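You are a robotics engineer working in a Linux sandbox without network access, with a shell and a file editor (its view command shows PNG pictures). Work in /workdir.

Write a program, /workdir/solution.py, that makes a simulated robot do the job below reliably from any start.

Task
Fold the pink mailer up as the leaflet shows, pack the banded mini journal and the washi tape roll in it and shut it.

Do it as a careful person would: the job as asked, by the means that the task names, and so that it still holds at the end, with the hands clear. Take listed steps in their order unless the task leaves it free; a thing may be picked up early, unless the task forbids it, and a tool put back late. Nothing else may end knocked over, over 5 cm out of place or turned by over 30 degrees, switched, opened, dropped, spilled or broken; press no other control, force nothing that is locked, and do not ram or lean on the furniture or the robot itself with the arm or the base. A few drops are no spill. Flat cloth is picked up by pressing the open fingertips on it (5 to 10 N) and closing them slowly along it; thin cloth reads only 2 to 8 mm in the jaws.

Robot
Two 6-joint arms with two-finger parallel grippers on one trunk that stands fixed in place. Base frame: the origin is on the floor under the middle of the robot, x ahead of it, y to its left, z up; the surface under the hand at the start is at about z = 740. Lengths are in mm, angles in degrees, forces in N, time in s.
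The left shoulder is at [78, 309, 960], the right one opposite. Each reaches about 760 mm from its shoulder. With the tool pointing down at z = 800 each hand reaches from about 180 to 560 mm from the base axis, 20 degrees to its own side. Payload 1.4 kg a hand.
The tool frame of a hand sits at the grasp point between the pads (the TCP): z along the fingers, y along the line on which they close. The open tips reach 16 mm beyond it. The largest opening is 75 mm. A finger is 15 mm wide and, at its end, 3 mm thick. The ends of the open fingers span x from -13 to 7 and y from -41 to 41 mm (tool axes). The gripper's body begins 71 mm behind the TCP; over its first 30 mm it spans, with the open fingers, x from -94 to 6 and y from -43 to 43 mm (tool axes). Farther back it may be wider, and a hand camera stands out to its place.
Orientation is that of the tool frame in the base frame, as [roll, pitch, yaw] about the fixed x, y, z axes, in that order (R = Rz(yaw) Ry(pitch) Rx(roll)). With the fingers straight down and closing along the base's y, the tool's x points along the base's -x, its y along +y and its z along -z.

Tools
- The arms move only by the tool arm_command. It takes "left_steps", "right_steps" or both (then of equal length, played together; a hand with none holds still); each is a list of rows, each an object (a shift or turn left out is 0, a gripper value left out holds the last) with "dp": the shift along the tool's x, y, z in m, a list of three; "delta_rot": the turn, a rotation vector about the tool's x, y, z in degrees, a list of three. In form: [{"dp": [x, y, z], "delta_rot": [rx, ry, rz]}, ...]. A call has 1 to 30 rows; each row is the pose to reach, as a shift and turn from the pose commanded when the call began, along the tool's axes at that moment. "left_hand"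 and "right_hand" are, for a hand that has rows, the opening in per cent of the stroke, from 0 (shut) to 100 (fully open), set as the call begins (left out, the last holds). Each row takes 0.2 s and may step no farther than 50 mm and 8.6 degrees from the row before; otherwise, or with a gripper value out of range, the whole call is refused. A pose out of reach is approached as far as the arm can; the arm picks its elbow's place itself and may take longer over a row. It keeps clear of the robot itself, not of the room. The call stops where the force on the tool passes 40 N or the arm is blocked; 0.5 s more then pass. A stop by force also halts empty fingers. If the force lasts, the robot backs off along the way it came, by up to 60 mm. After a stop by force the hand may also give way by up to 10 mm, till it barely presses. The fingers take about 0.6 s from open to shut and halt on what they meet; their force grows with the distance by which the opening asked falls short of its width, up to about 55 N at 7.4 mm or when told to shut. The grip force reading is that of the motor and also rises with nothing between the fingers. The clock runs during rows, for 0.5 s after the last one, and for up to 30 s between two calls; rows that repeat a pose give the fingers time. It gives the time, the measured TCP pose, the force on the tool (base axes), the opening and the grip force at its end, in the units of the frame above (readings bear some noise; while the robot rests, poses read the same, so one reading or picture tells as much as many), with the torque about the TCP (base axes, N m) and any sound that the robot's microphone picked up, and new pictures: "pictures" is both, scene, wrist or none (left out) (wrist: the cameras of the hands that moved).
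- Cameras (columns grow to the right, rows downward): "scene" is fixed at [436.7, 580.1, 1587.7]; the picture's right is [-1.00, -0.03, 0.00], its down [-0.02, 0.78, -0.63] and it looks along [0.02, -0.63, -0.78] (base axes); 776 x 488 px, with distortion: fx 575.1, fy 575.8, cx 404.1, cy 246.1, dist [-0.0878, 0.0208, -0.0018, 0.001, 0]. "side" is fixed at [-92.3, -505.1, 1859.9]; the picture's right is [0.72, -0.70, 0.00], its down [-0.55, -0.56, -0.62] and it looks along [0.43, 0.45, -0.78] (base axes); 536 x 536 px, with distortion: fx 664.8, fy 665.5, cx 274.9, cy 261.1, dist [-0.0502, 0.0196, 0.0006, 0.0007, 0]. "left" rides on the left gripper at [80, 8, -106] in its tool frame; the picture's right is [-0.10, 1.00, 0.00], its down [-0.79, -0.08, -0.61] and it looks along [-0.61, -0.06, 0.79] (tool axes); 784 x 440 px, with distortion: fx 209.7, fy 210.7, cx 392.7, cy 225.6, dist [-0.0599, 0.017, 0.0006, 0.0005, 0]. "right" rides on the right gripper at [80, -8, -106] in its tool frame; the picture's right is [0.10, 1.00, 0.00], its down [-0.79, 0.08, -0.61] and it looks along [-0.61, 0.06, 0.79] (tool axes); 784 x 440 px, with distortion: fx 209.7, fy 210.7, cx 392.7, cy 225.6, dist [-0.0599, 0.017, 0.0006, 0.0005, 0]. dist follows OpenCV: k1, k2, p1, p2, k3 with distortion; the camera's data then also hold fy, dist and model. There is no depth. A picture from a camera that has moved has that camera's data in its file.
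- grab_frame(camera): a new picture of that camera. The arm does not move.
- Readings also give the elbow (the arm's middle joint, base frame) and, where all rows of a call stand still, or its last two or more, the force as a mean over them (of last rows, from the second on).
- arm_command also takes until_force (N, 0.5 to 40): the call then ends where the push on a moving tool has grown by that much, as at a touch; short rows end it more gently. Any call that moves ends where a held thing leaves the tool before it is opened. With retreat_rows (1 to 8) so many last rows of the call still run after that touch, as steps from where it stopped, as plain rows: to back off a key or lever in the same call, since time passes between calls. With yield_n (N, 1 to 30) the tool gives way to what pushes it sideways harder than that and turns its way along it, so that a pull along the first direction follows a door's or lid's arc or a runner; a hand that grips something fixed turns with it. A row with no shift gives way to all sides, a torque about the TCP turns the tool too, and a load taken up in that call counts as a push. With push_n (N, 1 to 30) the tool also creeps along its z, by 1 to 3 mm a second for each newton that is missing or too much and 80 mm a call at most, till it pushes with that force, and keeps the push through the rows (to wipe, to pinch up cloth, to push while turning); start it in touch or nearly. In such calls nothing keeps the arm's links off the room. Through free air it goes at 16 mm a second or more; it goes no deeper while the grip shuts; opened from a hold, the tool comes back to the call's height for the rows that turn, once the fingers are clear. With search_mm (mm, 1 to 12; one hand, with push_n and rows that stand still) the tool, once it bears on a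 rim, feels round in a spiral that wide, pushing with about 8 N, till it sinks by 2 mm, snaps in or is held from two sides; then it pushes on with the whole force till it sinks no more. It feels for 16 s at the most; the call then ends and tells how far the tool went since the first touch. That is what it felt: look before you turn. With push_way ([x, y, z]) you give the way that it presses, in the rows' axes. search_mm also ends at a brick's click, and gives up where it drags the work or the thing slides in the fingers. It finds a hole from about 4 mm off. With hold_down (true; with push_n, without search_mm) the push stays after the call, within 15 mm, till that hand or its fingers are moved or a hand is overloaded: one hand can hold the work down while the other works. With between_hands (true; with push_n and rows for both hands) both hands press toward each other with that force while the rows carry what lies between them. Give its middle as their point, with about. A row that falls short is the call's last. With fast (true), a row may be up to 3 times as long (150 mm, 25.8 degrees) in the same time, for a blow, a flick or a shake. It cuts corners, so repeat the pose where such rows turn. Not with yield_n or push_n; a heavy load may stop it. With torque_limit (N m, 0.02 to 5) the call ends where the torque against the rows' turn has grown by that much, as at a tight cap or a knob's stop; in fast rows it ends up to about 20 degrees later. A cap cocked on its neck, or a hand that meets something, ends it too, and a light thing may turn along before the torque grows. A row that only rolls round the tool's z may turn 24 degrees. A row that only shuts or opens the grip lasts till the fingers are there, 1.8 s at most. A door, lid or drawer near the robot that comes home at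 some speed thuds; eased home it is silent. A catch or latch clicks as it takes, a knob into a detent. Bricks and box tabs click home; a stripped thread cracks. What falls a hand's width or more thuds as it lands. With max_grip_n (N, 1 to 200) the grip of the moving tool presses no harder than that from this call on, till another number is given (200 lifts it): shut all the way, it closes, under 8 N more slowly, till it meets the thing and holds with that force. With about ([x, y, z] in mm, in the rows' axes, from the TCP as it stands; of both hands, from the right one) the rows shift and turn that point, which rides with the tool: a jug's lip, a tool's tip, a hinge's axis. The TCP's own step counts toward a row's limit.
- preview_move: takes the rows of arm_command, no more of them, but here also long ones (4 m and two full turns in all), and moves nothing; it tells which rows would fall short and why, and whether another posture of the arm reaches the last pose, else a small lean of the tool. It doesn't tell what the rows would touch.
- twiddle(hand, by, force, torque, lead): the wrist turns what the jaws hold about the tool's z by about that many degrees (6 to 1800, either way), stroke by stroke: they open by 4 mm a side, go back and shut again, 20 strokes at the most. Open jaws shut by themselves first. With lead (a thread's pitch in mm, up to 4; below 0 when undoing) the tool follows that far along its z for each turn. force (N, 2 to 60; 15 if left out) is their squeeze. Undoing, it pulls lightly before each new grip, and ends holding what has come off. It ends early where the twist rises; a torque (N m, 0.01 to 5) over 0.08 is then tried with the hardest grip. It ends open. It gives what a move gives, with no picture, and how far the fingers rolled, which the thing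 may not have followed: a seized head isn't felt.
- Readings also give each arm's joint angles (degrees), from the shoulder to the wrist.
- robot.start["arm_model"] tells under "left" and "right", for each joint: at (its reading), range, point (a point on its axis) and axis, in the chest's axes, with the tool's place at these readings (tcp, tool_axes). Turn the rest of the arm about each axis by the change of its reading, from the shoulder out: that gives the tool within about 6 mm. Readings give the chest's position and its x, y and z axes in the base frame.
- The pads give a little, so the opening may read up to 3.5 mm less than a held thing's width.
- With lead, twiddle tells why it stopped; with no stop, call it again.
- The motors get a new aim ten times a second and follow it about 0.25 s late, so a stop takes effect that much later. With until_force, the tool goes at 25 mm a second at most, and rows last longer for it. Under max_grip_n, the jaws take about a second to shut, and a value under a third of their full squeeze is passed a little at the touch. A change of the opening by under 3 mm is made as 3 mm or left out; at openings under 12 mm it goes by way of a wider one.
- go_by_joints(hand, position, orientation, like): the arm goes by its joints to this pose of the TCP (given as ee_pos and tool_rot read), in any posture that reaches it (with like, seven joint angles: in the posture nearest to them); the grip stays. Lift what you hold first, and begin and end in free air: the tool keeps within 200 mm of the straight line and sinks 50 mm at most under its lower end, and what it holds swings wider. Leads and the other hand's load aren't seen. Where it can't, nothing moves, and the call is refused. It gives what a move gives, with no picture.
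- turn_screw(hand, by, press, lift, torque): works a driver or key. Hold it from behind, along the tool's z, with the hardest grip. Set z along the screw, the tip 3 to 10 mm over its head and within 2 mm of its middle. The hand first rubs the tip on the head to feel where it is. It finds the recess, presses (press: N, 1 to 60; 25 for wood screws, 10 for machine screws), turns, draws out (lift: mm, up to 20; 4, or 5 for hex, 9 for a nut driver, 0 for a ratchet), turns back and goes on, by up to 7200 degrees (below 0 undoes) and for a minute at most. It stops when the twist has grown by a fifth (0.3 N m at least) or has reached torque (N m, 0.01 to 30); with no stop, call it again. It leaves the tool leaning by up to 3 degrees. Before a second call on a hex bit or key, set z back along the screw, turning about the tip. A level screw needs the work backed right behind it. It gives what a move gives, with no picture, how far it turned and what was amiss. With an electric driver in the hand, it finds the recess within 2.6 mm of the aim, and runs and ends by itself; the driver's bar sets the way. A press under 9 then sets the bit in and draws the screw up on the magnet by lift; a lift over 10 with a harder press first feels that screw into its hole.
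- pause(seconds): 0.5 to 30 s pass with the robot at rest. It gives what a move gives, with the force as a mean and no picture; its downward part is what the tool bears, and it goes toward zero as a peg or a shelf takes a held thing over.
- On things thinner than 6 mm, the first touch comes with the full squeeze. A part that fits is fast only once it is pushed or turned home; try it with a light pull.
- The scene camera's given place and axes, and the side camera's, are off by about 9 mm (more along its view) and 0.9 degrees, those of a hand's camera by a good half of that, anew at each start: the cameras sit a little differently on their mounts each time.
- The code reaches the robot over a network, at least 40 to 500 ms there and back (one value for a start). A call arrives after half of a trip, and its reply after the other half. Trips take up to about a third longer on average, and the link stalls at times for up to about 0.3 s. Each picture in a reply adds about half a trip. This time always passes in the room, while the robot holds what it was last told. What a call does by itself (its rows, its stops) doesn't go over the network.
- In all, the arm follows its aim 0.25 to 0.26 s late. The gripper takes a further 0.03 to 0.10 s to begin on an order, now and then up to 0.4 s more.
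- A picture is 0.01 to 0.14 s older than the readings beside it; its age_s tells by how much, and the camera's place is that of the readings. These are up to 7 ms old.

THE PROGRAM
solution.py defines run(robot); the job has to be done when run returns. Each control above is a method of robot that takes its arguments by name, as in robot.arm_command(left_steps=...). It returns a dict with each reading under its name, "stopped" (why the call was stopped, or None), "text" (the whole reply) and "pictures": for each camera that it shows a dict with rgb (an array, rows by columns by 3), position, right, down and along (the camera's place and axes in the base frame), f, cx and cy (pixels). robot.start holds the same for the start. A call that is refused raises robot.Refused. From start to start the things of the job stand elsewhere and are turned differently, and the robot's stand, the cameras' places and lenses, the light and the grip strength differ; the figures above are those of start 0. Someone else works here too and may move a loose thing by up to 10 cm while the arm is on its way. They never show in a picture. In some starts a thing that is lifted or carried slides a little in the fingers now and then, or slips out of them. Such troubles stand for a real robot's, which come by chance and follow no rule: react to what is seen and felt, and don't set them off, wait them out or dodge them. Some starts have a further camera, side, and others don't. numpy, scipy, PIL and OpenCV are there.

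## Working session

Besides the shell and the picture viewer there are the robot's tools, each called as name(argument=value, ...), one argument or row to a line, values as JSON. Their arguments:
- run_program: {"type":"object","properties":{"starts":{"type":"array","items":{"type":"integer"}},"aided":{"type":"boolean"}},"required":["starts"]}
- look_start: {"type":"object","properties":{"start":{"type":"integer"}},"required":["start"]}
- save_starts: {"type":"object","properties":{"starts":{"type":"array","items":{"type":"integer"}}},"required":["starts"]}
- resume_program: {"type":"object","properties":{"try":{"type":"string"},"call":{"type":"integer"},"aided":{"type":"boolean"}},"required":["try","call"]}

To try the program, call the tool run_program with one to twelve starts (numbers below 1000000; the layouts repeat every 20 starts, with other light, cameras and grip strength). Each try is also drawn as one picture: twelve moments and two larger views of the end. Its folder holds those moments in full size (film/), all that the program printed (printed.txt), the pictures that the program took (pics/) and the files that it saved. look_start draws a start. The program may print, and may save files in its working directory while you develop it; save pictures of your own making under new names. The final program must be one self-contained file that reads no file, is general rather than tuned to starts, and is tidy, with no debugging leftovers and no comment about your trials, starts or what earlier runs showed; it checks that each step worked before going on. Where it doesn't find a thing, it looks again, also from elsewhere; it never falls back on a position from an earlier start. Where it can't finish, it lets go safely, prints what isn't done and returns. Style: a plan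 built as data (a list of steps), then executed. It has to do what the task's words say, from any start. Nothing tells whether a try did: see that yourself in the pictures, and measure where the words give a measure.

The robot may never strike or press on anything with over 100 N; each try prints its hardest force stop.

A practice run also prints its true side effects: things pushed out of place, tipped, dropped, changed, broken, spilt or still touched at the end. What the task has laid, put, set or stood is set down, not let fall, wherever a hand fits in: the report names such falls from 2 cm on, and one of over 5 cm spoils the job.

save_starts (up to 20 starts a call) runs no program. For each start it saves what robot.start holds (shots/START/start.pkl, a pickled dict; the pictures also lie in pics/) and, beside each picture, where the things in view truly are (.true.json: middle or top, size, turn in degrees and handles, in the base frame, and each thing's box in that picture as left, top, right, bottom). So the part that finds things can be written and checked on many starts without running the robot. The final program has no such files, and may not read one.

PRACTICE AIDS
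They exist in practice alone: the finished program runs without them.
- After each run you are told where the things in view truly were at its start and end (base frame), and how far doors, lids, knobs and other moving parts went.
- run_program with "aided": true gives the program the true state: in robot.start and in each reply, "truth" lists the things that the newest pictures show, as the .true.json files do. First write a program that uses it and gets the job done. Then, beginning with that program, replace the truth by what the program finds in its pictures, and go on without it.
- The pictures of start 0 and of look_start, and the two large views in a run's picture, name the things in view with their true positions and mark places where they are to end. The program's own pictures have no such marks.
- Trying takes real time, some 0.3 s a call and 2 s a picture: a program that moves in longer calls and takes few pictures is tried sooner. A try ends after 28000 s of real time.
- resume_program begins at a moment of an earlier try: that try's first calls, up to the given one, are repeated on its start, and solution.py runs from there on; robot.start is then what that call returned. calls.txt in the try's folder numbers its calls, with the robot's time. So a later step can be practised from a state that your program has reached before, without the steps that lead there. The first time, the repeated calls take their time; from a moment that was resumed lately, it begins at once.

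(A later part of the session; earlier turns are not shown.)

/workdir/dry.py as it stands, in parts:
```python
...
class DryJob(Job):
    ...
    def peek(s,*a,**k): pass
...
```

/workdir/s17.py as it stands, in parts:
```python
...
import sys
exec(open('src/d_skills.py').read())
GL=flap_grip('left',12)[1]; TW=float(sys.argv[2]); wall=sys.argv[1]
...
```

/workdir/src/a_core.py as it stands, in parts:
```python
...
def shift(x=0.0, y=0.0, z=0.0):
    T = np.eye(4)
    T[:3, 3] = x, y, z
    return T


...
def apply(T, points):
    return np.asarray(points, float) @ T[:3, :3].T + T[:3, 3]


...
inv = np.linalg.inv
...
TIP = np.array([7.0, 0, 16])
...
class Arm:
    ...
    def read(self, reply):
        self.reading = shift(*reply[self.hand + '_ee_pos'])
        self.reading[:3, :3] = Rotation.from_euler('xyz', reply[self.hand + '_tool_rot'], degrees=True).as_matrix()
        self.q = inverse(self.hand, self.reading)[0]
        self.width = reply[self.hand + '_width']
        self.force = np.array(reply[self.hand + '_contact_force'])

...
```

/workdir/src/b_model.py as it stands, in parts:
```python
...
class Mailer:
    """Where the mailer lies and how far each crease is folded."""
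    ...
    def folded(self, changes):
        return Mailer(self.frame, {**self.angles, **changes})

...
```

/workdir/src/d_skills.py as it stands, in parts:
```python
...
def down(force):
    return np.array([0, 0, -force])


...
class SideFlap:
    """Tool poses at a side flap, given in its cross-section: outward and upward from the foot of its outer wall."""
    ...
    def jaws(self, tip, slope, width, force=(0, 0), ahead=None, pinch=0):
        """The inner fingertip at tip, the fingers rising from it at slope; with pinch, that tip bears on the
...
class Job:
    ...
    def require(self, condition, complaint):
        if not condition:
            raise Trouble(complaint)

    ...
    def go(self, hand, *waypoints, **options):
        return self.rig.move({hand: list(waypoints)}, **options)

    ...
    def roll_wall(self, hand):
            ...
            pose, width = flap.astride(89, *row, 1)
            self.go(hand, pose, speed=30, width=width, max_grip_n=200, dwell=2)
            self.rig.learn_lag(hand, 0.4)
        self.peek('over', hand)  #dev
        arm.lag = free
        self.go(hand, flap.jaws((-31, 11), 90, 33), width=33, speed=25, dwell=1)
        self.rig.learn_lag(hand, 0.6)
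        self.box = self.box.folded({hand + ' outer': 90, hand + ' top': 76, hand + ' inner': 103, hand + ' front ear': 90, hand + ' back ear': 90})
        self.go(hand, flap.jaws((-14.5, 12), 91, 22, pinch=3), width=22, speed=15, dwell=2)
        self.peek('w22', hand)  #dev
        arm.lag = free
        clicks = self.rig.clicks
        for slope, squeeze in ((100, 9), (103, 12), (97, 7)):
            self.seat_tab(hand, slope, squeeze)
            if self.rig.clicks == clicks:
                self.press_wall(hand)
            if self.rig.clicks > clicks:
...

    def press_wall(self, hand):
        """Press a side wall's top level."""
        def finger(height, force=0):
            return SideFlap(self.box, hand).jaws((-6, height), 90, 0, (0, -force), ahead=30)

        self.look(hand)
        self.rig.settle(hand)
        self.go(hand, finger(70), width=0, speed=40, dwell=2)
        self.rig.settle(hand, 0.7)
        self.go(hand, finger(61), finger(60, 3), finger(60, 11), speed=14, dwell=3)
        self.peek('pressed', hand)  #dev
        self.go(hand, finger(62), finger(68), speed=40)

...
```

resume_program(
  try="105_start0",
  call=296,
  aided=true,
)

```text
start 0: the program crashed; ended at 735 s after 82 calls; force stops 0; side effects: mailer right inner is still touched; mailer left inner is still touched; picture: runs/106_start0/film.png
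truly, at the start (base frame, mm): pink mailer middle [390.0, 70.0, 741.0], turned -108.0 degrees; banded mini journal middle [508.0, -229.0, 752.0], turned -5.0 degrees; pink mailer inside top [394.0, 69.0, 743.0], turned -108.0 degrees; washi tape roll middle [495.0, -323.0, 752.0], turned 171.0 degrees; order board middle [503.0, -269.0, 742.0], turned -9.0 degrees; pink mailer right inner wall middle [333.0, -102.0, 741.0], turned to -0.0 degrees (shut 90.0, open 0.0); pink mailer right wall top middle [343.0, -72.0, 741.0], turned to -0.0 degrees (shut 90.0, open 0.0); pink mailer right back ear middle [431.0, -57.0, 741.0], turned to 0.0 degrees (shut 90.0, open 0.0); pink mailer right outer wall middle [353.0, -42.0, 741.0], turned to -0.0 degrees (shut 90.0, open 0.0); pink mailer right lid wing middle [511.0, -73.0, 741.0], turned to 0.0 degrees (shut 90.0, open 0.0); pink mailer right front ear middle [281.0, -7.0, 741.0], turned to -0.0 degrees (shut 90.0, open 0.0); pink mailer left front ear middle [349.0, 197.0, 741.0], turned to -0.0 degrees (shut 90.0, open 0.0); pink mailer back wall middle [467.0, 45.0, 741.0], turned to -0.0 degrees (shut 90.0, open 0.0); pink mailer left inner wall middle [447.0, 242.0, 741.0], turned to -0.0 degrees (shut 90.0, open 0.0); pink mailer lid middle [542.0, 20.0, 741.0], turned to -0.0 degrees (shut 90.0, open 0.0); pink mailer left wall top middle [437.0, 212.0, 741.0], turned to -0.0 degrees (shut 90.0, open 0.0)
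truly, at the end (base frame, mm): pink mailer middle [337.0, 98.0, 818.0], turned -72.0 degrees; banded mini journal middle [508.0, -229.0, 752.0], turned -5.0 degrees; pink mailer inside top [341.0, 98.0, 819.0], turned -72.0 degrees; washi tape roll middle [495.0, -323.0, 752.0], turned 171.0 degrees; pink mailer right front ear middle [335.0, 9.0, 786.0], turned to 89.4 degrees (shut 90.0, open 0.0); pink mailer left outer wall middle [321.0, 146.0, 896.0], turned to 89.2 degrees (shut 90.0, open 0.0); pink mailer left inner wall middle [324.0, 137.0, 892.0], turned to 97.8 degrees (shut 90.0, open 0.0); pink mailer left front ear middle [293.0, 135.0, 893.0], turned to 89.4 degrees (shut 90.0, open 0.0); pink mailer right inner wall middle [362.0, 20.0, 789.0], turned to 85.6 degrees (shut 90.0, open 0.0); pink mailer right outer wall middle [364.0, 15.0, 785.0], turned to 89.5 degrees (shut 90.0, open 0.0); pink mailer right wall top middle [368.0, 0.0, 809.0], turned to 93.9 degrees (shut 90.0, open 0.0); pink mailer left back ear middle [349.0, 153.0, 893.0], turned to 89.4 degrees (shut 90.0, open 0.0); pink mailer left wall top middle [327.0, 126.0, 917.0], turned to 74.2 degrees (shut 90.0, open 0.0); pink mailer right back ear middle [391.0, 27.0, 786.0], turned to 89.4 degrees (shut 90.0, open 0.0); pink mailer front wall middle [292.0, 65.0, 840.0], turned to 88.4 degrees (shut 90.0, open 0.0); pink mailer back wall middle [392.0, 96.0, 841.0], turned to 89.1 degrees (shut 90.0, open 0.0)
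truly, parts that move: pink mailer right inner wall turns from 90 (shut) to 0 (open) degrees: -0 at the start, -0 to 97 on the way, 85.6 at the end; pink mailer right wall top turns from 90 (shut) to 0 (open) degrees: -0 at the start, -0 to 95.6 on the way, 93.9 at the end; pink mailer right back ear turns from 90 (shut) to 0 (open) degrees: 0 at the start, 0 to 90.1 on the way, 89.4 at the end; pink mailer right outer wall turns from 90 (shut) to 0 (open) degrees: -0 at the start, -0 to 90.5 on the way, 89.5 at the end; pink mailer right lid wing turns from 90 (shut) to 0 (open) degrees: 0 at the start, -1.3 to 0 on the way, -1.1 at the end; pink mailer right front ear turns from 90 (shut) to 0 (open) degrees: -0 at the start, -0 to 90.1 on the way, 89.4 at the end; pink mailer left front ear turns from 90 (shut) to 0 (open) degrees: -0 at the start, -7.8 to 143.5 on the way, 89.4 at the end; pink mailer back wall turns from 90 (shut) to 0 (open) degrees: -0 at the start, -0 to 89.2 on the way, 89.1 at the end
e other arm; short by 13.0 mm and 7.0 degrees)
367 slid lo=89 lt=73 li=96 moved [-4 -4 21 -2  0  1] | err [0. 0. 0.] F [ 3.7  2.2 -1.4] w 20.9
368 !! left hand out of reach, approached as far as the arm can: row 1 (row 1: the arm would meet the other arm; short by 5.0 mm and 6.0 degrees)
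369 !! left hand out of reach, approached as far as the arm can: row 1 (row 1: the arm would meet the other arm; short by 6.0 mm and 5.0 degrees)
370 open li=95 moved [ 4 -6 23 -3  1  1] | err [0. 0. 0.] F [ 5.8  1.5 -3.8] w 32.5
371 !! left hand out of reach, approached as far as the arm can: row 1 (row 1: the arm would meet the other arm; short by 15.0 mm and 3.0 degrees)
372 look li=95 moved [ 4 -6 23 -3  1  1]
373 !! left hand out of reach, approached as far as the arm can: row 1 (row 1: the arm would meet the other arm; short by 10.0 mm and 1.0 degrees)
374 !! left hand out of reach, approached as far as the arm can: row 2 (row 2: the arm would meet the other arm; short by 7.0 mm and 1.0 degrees)
375 pressed li=98 moved [-4  2 -1  1 -2  0] | err [0. 0. 0.] F [ 7.6  3.5 -3.1] w 17.4
376 !! left hand out of reach, approached as far as the arm can: row 1 (row 1: the arm would meet the other arm; short by 10.0 mm and 1.0 degrees)
377 !! left hand out of reach, approached as far as the arm can: row 1 (row 1: the arm would meet the other arm; short by 10.0 mm and 1.0 degrees)
378 !! left hand out of reach, approached as far as the arm can: row 1 (row 1: the arm would meet the other arm; short by 14.0 mm and 4.0 degrees)
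Traceback (most recent call last):
  File "solution.py", line 1137, in run
    def run(robot): play(robot,STEPS,('105_start0',296),'hold4','pack2')
                    ~~~~^^^^^^^^^^^^^^^^^^^^^^^^^^^^^^^^^^^^^^^^^^^^^^^^
  File "solution.py", line 1091, in play
    f(j); j.look(); j.mark(n); j.show()
    ~^^^
  File "solution.py", line 1119, in s_roll2
    def s_roll2(j): j.roll_wall('left')
                    ~~~~~~~~~~~^^^^^^^^
  File "solution.py", line 854, in roll_wall
    self.require(self.rig.clicks > clicks, 'the %s tab did not click' % hand)
    ~~~~~~~~~~~~^^^^^^^^^^^^^^^^^^^^^^^^^^^^^^^^^^^^^^^^^^^^^^^^^^^^^^^^^^^^^
  File "solution.py", line 570, in require
    raise Trouble(complaint)
<run_path>.Trouble: the left tab did not click
```

```bash
cd /workdir && sed -n '1,18p' runs/106_start0/printed.txt | cut -c1-170; ls runs/106_start0/film; sed -n 316,332p runs/106_start0/calls.txt | tr '\n' ';'
```

```text
299 look 
303 pinned rt=94 ri=85 | err [-6.2 -0.5  0.2] F [ 4.1  0.5 16.7] w 0.0
304 look rt=94 ri=85
MARK 304 hold4
    [385 106 -88   0   0  -3] front=88 back=89 lid=4 lfe=85 lbe=86 lo=50 lt=50 li=9 rfe=90 rbe=90 ro=90 rt=94 ri=85
309 up lfe=89 lbe=89 lo=88 lt=70 li=15 | err [ 3.3 -2.4 -0.2] F [-1.3 -0.4 -1.2] w 56.8
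314 over lfe=90 lbe=90 lo=90 lt=99 li=57 | err [ 0.4  1.3 -0.1] F [-1.  -1.2  3.6] w 25.2
316 STOP stopped in row 6 (left hand): the held thing left the tool; the comman
319 w22 lt=84 li=83 moved [ 2  0  1  0  0 -1] | err [6.6 1.6 0.2] F [-0.6 -2.7  0. ] w 21.2
322 shut lo=90 lt=77 li=91 moved [ 3  1  3  0  2 -1] | err [13.4  3.7  1.9] F [-2.4  0.9  4.7] w 22.3
323 !! left hand out of reach, approached as far as the arm can: row 5 (row 5: the arm would meet the robot's body; short by 11.0 mm and 2.0 degrees)
324 slid lo=90 lt=73 li=98 moved [ 4 -2  0  0  0 -1] | err [0. 0. 0.] F [ 1.3  2.8 10.8] w 21.8
325 !! left hand out of reach, approached as far as the arm can: row 1 (row 1: the arm would meet the robot's body; short by 11.0 mm and 2.0 degrees)
327 open li=91 moved [ -7 -11   0   0   0   5] | err [ -6.1 -19.3 -13.1] F [1.8 2.8 5.3] w 31.9
329 look li=90 moved [-18 -30  21  -1  14  12]
338 pressed lt=71 li=104 moved [-21 -26  13  -1  12   2] | err [-15.8 -18.9 -18.8] F [ 5.6  2.6 -3.2] w 13.6
341 STOP stopped in row 5 (left hand): the held thing left the tool; the comman
346 shut lo=89 lt=73 li=89 moved [-12  -3  20   3  16  -6] | err [ 6.4 13.9 23.3] F [ 0.1 -0.9  4.7] w 28.7
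00_471s.png
01_531s.png
02_621s.png
03_635s.png
04_651s.png
05_662s.png
06_670s.png
07_698s.png
08_707s.png
09_721s.png
10_728s.png
11_735s.png
316 654.5 s arm_command;317 656.5 s arm_command;318 657.8 s arm_command;319 658.1 s grab_frame;320 659.6 s arm_command;321 662.0 s arm_command;322 662.3 s grab_frame;323 664.3 s arm_command;324 664.7 s grab_frame;325 666.0 s arm_command;326 667.5 s arm_command;327 667.8 s grab_frame;328 670.0 s arm_command;329 670.3 s grab_frame;330 671.8 s arm_command;331 672.9 s arm_command;332 674.0 s arm_command;
```

```bash
cd /workdir && python3 - <<'E'
s=open('src/d_skills.py').read()
a=s.index("        self.go(hand, flap.jaws((-14.5, 12), 91, 22, pinch=3)"); b=s.index("    def press_wall")
s=s[:a]+'''        self.go(hand, flap.jaws((-14.5, 16), 91, 22, pinch=2), width=22, speed=15, dwell=2)
        self.peek('w22', hand)  #dev
        arm.lag = free
        self.seat_tab(hand)
        self.box = self.box.folded({hand + ' top': 84, hand + ' inner': 95, 'front': 88})

    def seat_tab(self, hand):
        """Pinch the foot of a rolled wall over its slot and stroke it down."""
        flap, arm, clicks = SideFlap(self.box, hand), self.rig[hand], self.rig.clicks

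        def pinch(height, force, pinch=0):
            return flap.jaws((-8, height), 91, 9, (0, -force), pinch=pinch)

        for attempt in range(3):
            for width in (5, 11, 8):
                self.go(hand, pinch(17, 2, 2), width=width, speed=15, dwell=3)
            self.require(arm.width < 12, 'the %s wall did not close on its ears' % hand)
            self.peek('shut', hand, all=[hand + ' outer', hand + ' top', hand + ' inner'])  #dev
            self.go(hand, pinch(16, 6, 7), pinch(12, 15, 7), speed=15, dwell=3)
            self.peek('slid', hand, all=[hand + ' outer', hand + ' top', hand + ' inner'])  #dev
            self.go(hand, pinch(12, 2, 2), speed=30)
            middle = apply(inv(flap.frame) @ arm.pose, TIP - [0, 0, 26])[1]
            self.box = Mailer(shift(*flap.frame[:3, 1] * (middle + 3.2)) @ self.box.frame, self.box.angles)
            flap = SideFlap(self.box, hand)
            if self.rig.clicks > clicks:
                break
            self.go(hand, flap.jaws((-10, 17), 91, 13), width=13, speed=30, dwell=2)
        self.go(hand, flap.jaws((-16.5, 14), 90, 26), width=26, speed=60, dwell=1)
        self.peek('open', hand)  #dev
        self.go(hand, flap.jaws((-16.5, 68), 90, 26, ahead=28), speed=50)

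'''+s[b:]
open('src/d_skills.py','w').write(s)
E
for P in "(400,92,-87)" "(398,100,-91)"; do (P2=$P python3 dry.py plan.py 100_start0 225 move end | grep -v route > "/tmp/$P.txt") & done; wait; cat /tmp/\(400*.txt /tmp/\(398*.txt
```

```text
move        8s 
hold3      18s rbox 2 (front pin at [ 25 -15   0] w0)
lbe        52s 
lfe        89s 
lift      103s lbox -1 (left inner bite at [-171  -25   39] w0)
stand2    126s 
hold4     136s rbox 3 (front unpin at [ 25 -15   3] w0)
roll2     166s lbox 0 (left front ear roll_wall at [-74 -16  12] w33)
pack1     201s rbox 4 (front pack at [ 32 -19   5] w0)
pack2     229s rbox 4 (front pack at [-26 -19   5] w0)
hold5     239s 
wing1     280s 
hold6     304s 
wing2     345s 
hold7     359s 
bend      394s rbox -0 (flap bite at [ 35  57 190] w0)
tuck      416s 
shut      449s rbox -6 (lid shut_lid at [ 10 -32  60] w0)
end       457s 
147 calls
move        8s 
hold3      17s rbox 2 (front pin at [ 25 -15   0] w0)
lbe        52s lJ 3 (J4 reach)
lfe        89s 
lift      103s lbox -1 (left inner bite at [-171  -25   39] w0)
stand2    125s 
hold4     136s rbox 3 (front unpin at [ 25 -15   3] w0)
roll2     166s lbox 0 (left front ear roll_wall at [-74 -16  13] w33)
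pack1     201s rbox 4 (front pack at [ 32 -19   5] w0)
pack2     229s rbox 4 (front pack at [-26 -19   5] w0)
hold5     239s 
wing1     280s lJ -3 (J4 reach); lreach 11 (reach)
hold6     303s 
wing2     344s 
hold7     359s 
bend      394s rbox -0 (flap bite at [ 35  57 190] w0)
tuck      415s 
shut      448s rbox -6 (lid shut_lid at [ 10 -32  60] w0)
end       457s 
147 calls
```

```bash
cd /workdir && ls && cat plan.py && wc src/*.py
```

```text
D2.pkl
a2.py
a2b.py
a3.py
box.py
c1.py
c2.py
c3.py
c4.py
c5.py
cal0.pkl
cal13.pkl
common.py
dry.py
e.py
e1.py
e10.py
e11.py
e12.py
e13.py
e14.py
e15.py
e16.py
e17.py
e18.py
e19.py
e2.py
e20.py
e21.py
e22.py
e23.py
e24.py
e25.py
e26.py
e27.py
e28.py
e29.py
e3.py
e30.py
e31.py
e32.py
e33.py
e34.py
e35.py
e36.py
e4.py
e5.py
e6.py
e7.py
e8.py
e9.py
err0.pkl
err13.pkl
explib.py
feas.py
feas2.py
g1.py
geo.py
go.sh
guardS.pkl
kin.py
lay.py
lib0.py
mk.sh
mont.py
o1.py
o2.py
o3.py
o4.py
o5.py
o6.py
o7.py
o8.py
o9.py
ol.py
opt.py
pics
plan.py
prof.py
rect.py
runs
s1.py
s10.py
s11.py
s12.py
s13.py
s14.py
s15.py
s16.py
s17.py
s18.py
s19.py
s2.py
s20.py
s21.py
s22.py
s3.py
s4.py
s5.py
s6.py
s7.py
s8.py
s9.py
scan.py
shots
solution.py
src
src_ctx7
src_ctx9
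start0
t1.py
t2.py
t3.py
t4.py
v
v1.py
vis0.py
vlib.py
xl.py
P2=eval(__import__('os').environ.get('P2','(388,105,-87)'))
def s_hold1(j): j.pin_floor('right',10,-10,force=15)
def s_scoop1(j): j.scoop('left'); j.break_top('left'); j.unpin('right'); j.park('right')
def s_back(j):
    j.bring(j.box.placed(360,220,-98,35)); j.look()
    j.bite('right',*ear_grip('right','back',20),55,18)
    j.twist_wall('back',(357,130,-98,5,-7,86),[(360,220,-98,35)])
def s_front(j):
    j.bring(j.box.placed(365,222,-80,0,0,15),j.box.placed(368,225,-62,-33)); j.look()
    j.bite('right',*ear_grip('right','front',40),55,8)
    j.twist_wall('front',(340,115,-101,20,5,115),[(375,205,-90,0,0,30),(375,205,-90)])
def s_hold2(j): j.let_go('left'); j.look(); j.pin_floor('left',-30,-21)
def s_rbe(j): j.poke_ear('right','back')
def s_rfe(j): j.poke_ear('right','front')
def s_scoop2(j): j.scoop('right'); j.break_top('right'); j.lift_wall('right')
def s_stand(j): j.stand_wall('right')
def s_lid(j): j.unpin('left'); j.look(); j.steady_back((378,200,-88))
def s_fr(j): j.right_front()
def s_roll(j): j.roll_wall('right')
def s_move(j):
    j.park('right'); B=j.box.folded({'lid':2}); j.bring(B.placed(*P2),press=-1); j.look(); j.rig.learn_lag('left'); j.bring(j.box.folded({'lid':0}).placed(*P2),press=-1); j.rig['left'].lag*=0.3; j.let_go('left',40,70)
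def s_hold3(j): j.pin_floor('right',25,-15,60)
def s_lbe(j): j.poke_ear('left','back')
def s_lfe(j): j.poke_ear('left','front')
def s_lift(j): j.bite('left',*flap_grip('left'),30); j.lift_wall('left')
def s_stand2(j): j.stand_wall('left')
def s_hold4(j): j.unpin('right'); j.pin_wall('right',-12,85,35,35)
def s_roll2(j): j.roll_wall('left')
def items(j):
    t={'banded mini journal':{'centre':[508,-229],'yaw':-5},'washi tape roll':{'centre':[495,-323],'yaw':0}}
    if hasattr(j,'dump'): t.update(things(j.rig.robot.grab_frame(camera='scene')))
    a,b=t['banded mini journal'],t['washi tape roll']
    j.items={'journal':Item(shift(z=4)@on_table(*a['centre'][:2],a['yaw']),53,(0,180),17,18),'tape':Item(shift(z=4)@on_table(*b['centre'][:2],a['yaw']),42,range(0,360,15),2,10)}
def s_pack1(j): j.unpin('right'); j.park('left'); items(j); j.pack('tape',32)
def s_pack2(j): items(j); j.pack('journal',-26)
def s_hold5(j): j.pin_contents('right',80,41,29)
def s_wing1(j): j.fold_wing('left')
def s_hold6(j): j.unpin('right'); j.park('right'); j.pin_contents('left',68,30,31)
def s_wing2(j): j.fold_wing('right')
def s_hold7(j): j.unpin('left'); j.pin_wall('left',-5,54,48,-59)
def s_bend(j): j.bend_tuck('right')
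def s_tuck(j): j.tuck('right')
def s_shut(j): j.shut_lid('right')
def s_end(j): j.park('right'); j.unpin('left'); j.park('left')
STEPS=[(n[2:],f) for n,f in list(globals().items()) if n.startswith('s_')]
  364  2139 16311 src/a_core.py
  119   699  5141 src/b_model.py
  191  1398 10700 src/c_vision.py
  525  3180 26678 src/d_skills.py
   77   329  4430 src/dev.py
   19   145  1229 src/old_nick.py
   44   299  2316 src/old_pry.py
  212  1272 10343 src/old_skills4.py
 1551  9461 77148 total
```

```bash
cd /workdir && cat src/a_core.py
```

```text
import re
from itertools import product

import cv2
import numpy as np
from scipy.linalg import block_diag
from scipy.optimize import least_squares
from scipy.spatial import cKDTree
from scipy.spatial.transform import Rotation

TABLE = 740.0
HANDS = ('left', 'right')
SIDE = {'left': -1, 'right': 1}
OTHER = {'left': 'right', 'right': 'left'}


class Trouble(Exception):
    """A step did not go as it should."""


# ---------------------------------------------------------------- frames

def rot(x=0.0, y=0.0, z=0.0):
    """Rigid motion that turns by a rotation vector in degrees."""
    T = np.eye(4)
    T[:3, :3] = cv2.Rodrigues(np.radians([x, y, z]))[0]
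    return T


def shift(x=0.0, y=0.0, z=0.0):
    T = np.eye(4)
    T[:3, 3] = x, y, z
    return T


def turn_of(T):
    return np.degrees(Rotation.from_matrix(T[..., :3, :3]).as_rotvec())


def nudged(T, step):
    """T shifted by step[:3] and turned about its own origin by step[3:], both along the outer axes."""
    return shift(*(T[:3, 3] + step[:3])) @ rot(*step[3:]) @ shift(*-T[:3, 3]) @ T


def gap(A, B):
    """The step that nudges A onto B."""
    return np.r_[B[:3, 3] - A[:3, 3], turn_of(B[:3, :3] @ A[:3, :3].T)]


def apply(T, points):
    return np.asarray(points, float) @ T[:3, :3].T + T[:3, 3]


def on_table(x, y, yaw):
    return shift(x, y, TABLE) @ rot(z=yaw)


def place_of(T):
    return np.array([T[0, 3], T[1, 3], np.degrees(np.arctan2(T[1, 0], T[0, 0]))])


def sin(degrees):
    return np.sin(np.radians(degrees))


def cos(degrees):
    return np.cos(np.radians(degrees))


inv = np.linalg.inv


# ---------------------------------------------------------------- the arms

DOWN = np.diag([-1.0, 1, -1, 1])
JOINT_LOW = np.array([-148, -88, 2, -88, 2, -118.0])
JOINT_HIGH = np.array([173, 118, 175, 88, 178, 118.0])
JOINT_REST = np.array([0, 0, 90, 90, 90, 0.0])
STIFFNESS = np.array([80, 80, 80, 10, 10, 10.0]) * 1000
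FLEX = np.array([0.05, 0.05, 0.05, 0.43, 0.6, 0.43]) / 1000
PIVOTS = np.array([[60, 0, 919.1], [80, 0, 960], [80, 0, 1224], [325, 0, 1284], [325, 0, 1210], [325, 0, 1210]])
TCP_AT_REST = np.array([281, 0, 1043.7])
WRIST = np.array([-44, 0, -166.3])
TIP = np.array([7.0, 0, 16])
BEAM = np.array([[-100, -400, 800], [172, 400, 895]])
STROKE = 75.0


def forward(hand, q):
    """Tool pose at joint angles q, with each joint's pivot and axis."""
    s = -SIDE[hand]
    axes = np.array([[0, 0, -s], [0, 1, 0], [0, 1, 0], [0, 1, 0], [s, 0, 0], [0, 0, s]], float)
    T, pivots, turned = np.eye(4), [], []
    for pivot, axis, angle in zip(PIVOTS + [0, 300 * s, 0], axes, q - JOINT_REST):
        pivots.append(apply(T, pivot))
        turned.append(T[:3, :3] @ axis)
        T = T @ shift(*pivot) @ rot(*axis * angle) @ shift(*-pivot)
    return T @ shift(*TCP_AT_REST + [0, 300 * s, 0]) @ DOWN, np.array(pivots), np.array(turned)


def inverse(hand, T):
    """Joint angles for tool poses T, and the reach that the arm has to spare there."""
    s = -SIDE[hand]
    R = T[..., :3, :3]
    wrist = T[..., :3, 3] + R @ WRIST - [60, 300 * s, 960]
    swing = np.arctan2(wrist[..., 1], wrist[..., 0])
    c, n = np.cos(swing)[..., None], np.sin(swing)[..., None]
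    Q = R @ DOWN[:3, :3]
    out, across = c * Q[..., 0, :] + n * Q[..., 1, :], c * Q[..., 1, :] - n * Q[..., 0, :]
    pitch = np.arctan2(out[..., 2], Q[..., 2, 2])
    x = np.hypot(wrist[..., 0], wrist[..., 1]) - 20 + 74 * np.sin(pitch)
    z = wrist[..., 2] + 74 * np.cos(pitch)
    upper, fore, span = 264, np.hypot(245, 60), np.hypot(x, z)
    bend = np.arccos(np.clip((span ** 2 - upper ** 2 - fore ** 2) / (2 * upper * fore), -1, 1))
    shoulder = np.arctan2(x, z) - np.arctan2(fore * np.sin(bend), upper + fore * np.cos(bend))
    elbow = bend + np.arctan2(60, 245)
    q = [-s * swing, shoulder, elbow, pitch - shoulder - elbow + np.pi,
         np.pi / 2 - s * np.arcsin(np.clip(across[..., 2], -1, 1)), s * np.arctan2(across[..., 0], across[..., 1])]
    return np.degrees(np.stack(q, -1)), upper + fore - span


def joint_torques(hand, q, push):
    """The torques in N mm with which the joints exert the wrench push, and those that the arm's weight puts on them."""
    T, pivots, axes = forward(hand, q)
    weights = ((12, pivots[1:3].mean(0), 2), (8.3, pivots[2:4].mean(0), 3), (8, pivots[4], 4), (6, apply(T, [-44, 0, -90]), 6))
    moments = sum(np.cross(at - pivots, [0, 0, -weight]) * (np.arange(6) < joints)[:, None] for weight, at, joints in weights)
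    return np.sum(axes * (np.cross(T[:3, 3] - pivots, push[:3]) + push[3:]), 1), np.sum(axes * moments, 1)


def hand_shape(width):
    """The gripper, its camera and the wrist as balls (x, y, z, radius) in the tool frame."""
    balls = []
    for z, back, thick in ((14, -2, 3), (7, -11, 4), (0, -20, 5), (-11, -35, 8), (-22, -50, 12), (-33, -98, 15), (-48, -98, 20)):
        r = thick / 2
        for x in np.linspace(back + r, 7 - r, 2 + int((7 - back) / 12)):
            balls += [(x, s * (width / 2 + r), z - r + 2, r) for s in (-1, 1)]
    balls += [(x, y, -86, 16) for x in np.linspace(-80, -8, 4) for y in np.linspace(-29, 29, 4)]
    balls += [(x, 0, -120, 8) for x in (5, 20, 35, 50, 65)]
    return np.array(balls + [(86, 0, -118, 19), (-44, 0, -125, 34), (-44, 0, -166, 42)])


def arm_shape(hand, q, width):
    T, pivots, axes = forward(hand, q)
    balls = hand_shape(width)
    balls[:, :3] = apply(T, balls[:, :3])
    motor = [np.r_[pivots[4] + axes[4] * -SIDE[hand] * k, 36] for k in (35, 65)]
    forearm = [np.r_[pivots[3] + (pivots[2] - pivots[3]) * k, 40] for k in np.linspace(0, 1, 6)]
    return np.vstack([balls, motor, forearm])


def off_beam(points):
    return np.linalg.norm(np.maximum(0, np.maximum(BEAM[0] - points, points - BEAM[1])), axis=-1)


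def leeway(hand, poses):
    """How easily an arm takes all these poses, in degrees or the like; below zero it can't."""
    poses = np.asarray(poses)
    q, spare = inverse(hand, poses)
    balls = hand_shape(40)[-25:]
    points = np.einsum('...ij,kj->...ki', poses[..., :3, :3], balls[:, :3]) + poses[..., None, :3, 3]
    return min((q - JOINT_LOW).min(), (JOINT_HIGH - q).min(), spare.min() / 2, (off_beam(points) - balls[:, 3]).min() / 3)


class Arm:
    """What is known of one arm: its calibration, its last command and its last readings."""

    def __init__(self, hand, reply):
        self.hand = hand
        self.calibrate(np.zeros(18))
        self.lag = np.zeros(6)
        self.read(reply)
        self.forget()
        self.command[:3, :3] = DOWN[:3, :3]

    def calibrate(self, errors):
        """errors: of the arm's foot, of its joints' zeros and of its camera's mount, six of each."""
        foot = shift(*PIVOTS[0] - [0, 300 * SIDE[self.hand], 0])
        self.errors, self.zero = errors, errors[6:12]
        self.foot, self.mount = nudged(foot, errors[:6]) @ inv(foot), nudged(np.eye(4), errors[12:])

    def read(self, reply):
        self.reading = shift(*reply[self.hand + '_ee_pos'])
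        self.reading[:3, :3] = Rotation.from_euler('xyz', reply[self.hand + '_tool_rot'], degrees=True).as_matrix()
        self.q = inverse(self.hand, self.reading)[0]
        self.width = reply[self.hand + '_width']
        self.force = np.array(reply[self.hand + '_contact_force'])

    def forget(self):
        """Take the place where the arm stands as its command."""
        self.push = np.zeros(6)
        self.command, self.aim = self.reading.copy(), self.pose

    def bend(self, q, push):
        exerted, weight = joint_torques(self.hand, q, push)
        return self.zero + FLEX * (weight - exerted)

    def place(self, q, push=np.zeros(6)):
        """Where the tool truly is when the joints read q."""
        return self.foot @ forward(self.hand, q + self.bend(q, push))[0]

    def joints(self, T, push=np.zeros(6)):
        """What the joints read when the tool truly is at T."""
        q = inverse(self.hand, inv(self.foot) @ T)[0]
        return q - self.bend(q, push)

    @property
    def pose(self):
        return self.place(self.q, self.push)

    def order(self, aim, push):
        """The command under which the soft joints hold the tool at aim while it exerts the wrench push."""
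        q = self.joints(aim, push)
        q = q + np.degrees(joint_torques(self.hand, q, push)[0] / STIFFNESS) + self.lag
        return forward(self.hand, np.clip(q, JOINT_LOW, JOINT_HIGH))[0]


def pushing(T, force, at=TIP):
    """A waypoint where the tool exerts force (base axes) at its point at."""
    force = np.asarray(force, float)
    return T, np.r_[force, np.cross(T[:3, :3] @ at, force)]


class Rig:
    """Moves the two arms in true base coordinates."""

    def __init__(self, robot):
        self.robot = robot
        self.reply = robot.start
        self.clicks = 0
        self.arms = {hand: Arm(hand, robot.start) for hand in HANDS}

    def __getitem__(self, hand):
        return self.arms[hand]

    def take(self, reply):
        self.reply = reply
        self.clicks += sum(line.count('click') for line in reply['text'].splitlines() if line.startswith('heard'))
        for arm in self.arms.values():
            arm.read(reply)

    def wait(self, seconds):
        self.take(self.robot.pause(seconds=seconds))

    def rows(self, paths, speed, spin):
        """Cut the paths, which have equally many waypoints, into rows (command, aim, push) that keep time."""
        rows = {hand: [(self[hand].command, self[hand].aim, self[hand].push)] for hand in paths}
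        for points in zip(*paths.values()):
            legs, count = {}, 1
            for hand, point in zip(paths, points):
                command, aim, push = rows[hand][-1]
                goal, wrench = point if isinstance(point, tuple) else (point, np.zeros(6))
                step, pace = gap(aim, goal), gap(command, self[hand].order(goal, wrench))
                count = max(np.linalg.norm(step[:3]) / (0.2 * speed), np.linalg.norm(step[3:]) / (0.2 * spin),
                            np.linalg.norm(pace[:3]) / min(40, 8 + 0.2 * speed), np.linalg.norm(pace[3:]) / 7, count)
                legs[hand] = aim, step, push, wrench, gap(self[hand].order(aim, push), command)
            for k in np.linspace(0, 1, int(np.ceil(count)) + 1)[1:]:
                for hand, (aim, step, push, wrench, slack) in legs.items():
                    T, w = nudged(aim, step * k), push + (wrench - push) * k
                    rows[hand].append((nudged(self[hand].order(T, w), slack * (1 - k)), T, w))
        return {hand: part[1:] for hand, part in rows.items()}

    def move(self, paths, speed=100, spin=30, dwell=0, width=None, **options):
        """Follow waypoints {hand: [pose or pushing(...)]} in straight lines; True if nothing stopped the arms."""
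        longest = max(map(len, paths.values()))
        rows = self.rows({hand: path + path[-1:] * (longest - len(path)) for hand, path in paths.items()}, speed, spin)
        count = max(map(len, rows.values()))
        for hand, part in rows.items():
            rows[hand] = part + part[-1:] * dwell
            if width is not None:
                options[hand + '_hand'] = float(np.clip(width / STROKE * 100, 0, 100))
        for first in range(0, count + dwell, 30):
            for hand, part in rows.items():
                steps = [inv(self[hand].command) @ row[0] for row in part[first:first + 30]]
                options[hand + '_steps'] = [{'dp': (D[:3, 3] / 1000).tolist(), 'delta_rot': turn_of(D).tolist()} for D in steps]
            self.take(self.robot.arm_command(**options))
            for hand, part in rows.items():
                self[hand].command, self[hand].aim, self[hand].push = part[first:first + 30][-1]
            why = self.reply['stopped']
            if why or 'out of reach' in self.reply['text']:
                self.recover(rows)
                if why and 'left the tool' in why:
                    done = min(first + int(re.search(r'row (\d+)', why + ' row 1').group(1)), count + dwell) - 1
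                    return self.move({hand: [row[1:] for row in part[done:]] for hand, part in rows.items()}, speed, spin)
                return False
        return True

    def recover(self, moved):
        """After a stop all commands lapse: a hand that stood pressing presses again."""
        lapsed = [arm for arm in self.arms.values() if self.reply['stopped'] or arm.hand in moved]
        pressing = {arm.hand: [(arm.aim, arm.push)] for arm in lapsed if arm.hand not in moved and arm.push.any()}
        for arm in lapsed:
            arm.forget()
        if pressing:
            reply = self.reply
            self.move(pressing, speed=60)
            self.reply = reply

    def learn_lag(self, hand, gain=0.8):
        arm = self[hand]
        miss = arm.joints(arm.aim, arm.push) - arm.q
        arm.lag = np.clip(arm.lag + gain * miss, -5, 5)
        return np.linalg.norm(apply(arm.pose, TIP) - apply(arm.aim, TIP))

    def settle(self, hand, within=1.5):
        """In free air, bring the fingertips to where they are aimed."""
        for _ in range(3):
            if self.learn_lag(hand) < within:
                break
            self.move({hand: [self[hand].aim]})

    def clearance(self, hand, path, things):
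        """At each of the joint angles in path, the room that the arm has from things, the table, the beam and the other arm."""
        other = self[OTHER[hand]]
        far, room = arm_shape(other.hand, inverse(other.hand, other.pose)[0], other.width), []
        for q in path:
            balls = arm_shape(hand, q, self[hand].width)
            at, radius = balls[:, :3], balls[:, 3]
            between = np.linalg.norm(at[:, None] - far[:, :3], axis=2) - far[:, 3] - 15
            room.append(np.min([things.query(at)[0], at[:, 2] - TABLE - 5, off_beam(at), between.min(1)] - radius, 1))
        return np.array(room)

    def route(self, hand, goal, things):
        """Joint angles along a way to goal that keeps clear, or at least as clear as its ends are."""
        start, things, out = self[hand].aim, cKDTree(things), -SIDE[hand]
        ends = [inverse(hand, T)[0] for T in (start, goal)]
        first, last = self.clearance(hand, ends, things) - 2

        def detours(T):
            moves = [(0, 0, 0), (0, 0, 35), -45 * T[:3, 2], (0, 50 * out, 35), (0, 0, 80), (0, 90 * out, 60), (30, 0, 140),
                     (-50, 60 * out, 120), (20, 140 * out, 120), (0, 60 * out, 220)]
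            return [(np.abs(m).sum(), inverse(hand, shift(*m) @ T)[0]) for m in moves if not any(m) or leeway(hand, [shift(*m) @ T]) > 0]

        best = None
        for (_, a), (_, b) in sorted(product(detours(start), detours(goal)), key=lambda pair: pair[0][0] + pair[1][0]):
            knots = ends[0], a, b, ends[1]
            path = [q for p, r in zip(knots, knots[1:]) for q in np.linspace(p, r, 1 + int(np.ceil(np.abs(r - p).max() / 3)))[1:]]
            path = path or ends[1:]
            gone = np.cumsum(np.abs(np.diff([ends[0]] + path, axis=0)).max(1))[:, None]
            wanted = np.minimum(18, np.minimum(first + gone / 2, last + (gone[-1] - gone) / 2))
            lack = (wanted - self.clearance(hand, path, things)).max()
            if best is None or lack < best[0]:
                best = lack, path
            if lack <= 0:
                break
        (best[0] > 0 or min(*first, *last) < 0) and print('  route lack %.0f' % best[0], first + 2, last + 2)  #dev
        return best[1]

    def travel(self, goals, things, width=None):
        """Take the hands through free air to the poses {hand: pose}."""
        paths = {}
        for hand, goal in goals.items():
            if leeway(hand, [goal]) < -4:
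                raise Trouble('the %s hand cannot reach its place' % hand)
            path = [forward(hand, q)[0] for q in self.route(hand, goal, things)]
            paths[hand], last = [], self[hand].aim
            for T, following in zip(path, path[1:] + [None]):
                step = None if following is None else gap(last, following)
                if step is None or np.linalg.norm(step[:3]) > 38 or np.linalg.norm(step[3:]) > 7:
                    paths[hand].append(T)
                    last = T
        if not self.move(paths, speed=200, spin=36, width=width):
            raise Trouble('an arm was stopped on its way')
        for hand in goals:
            self.learn_lag(hand)
```

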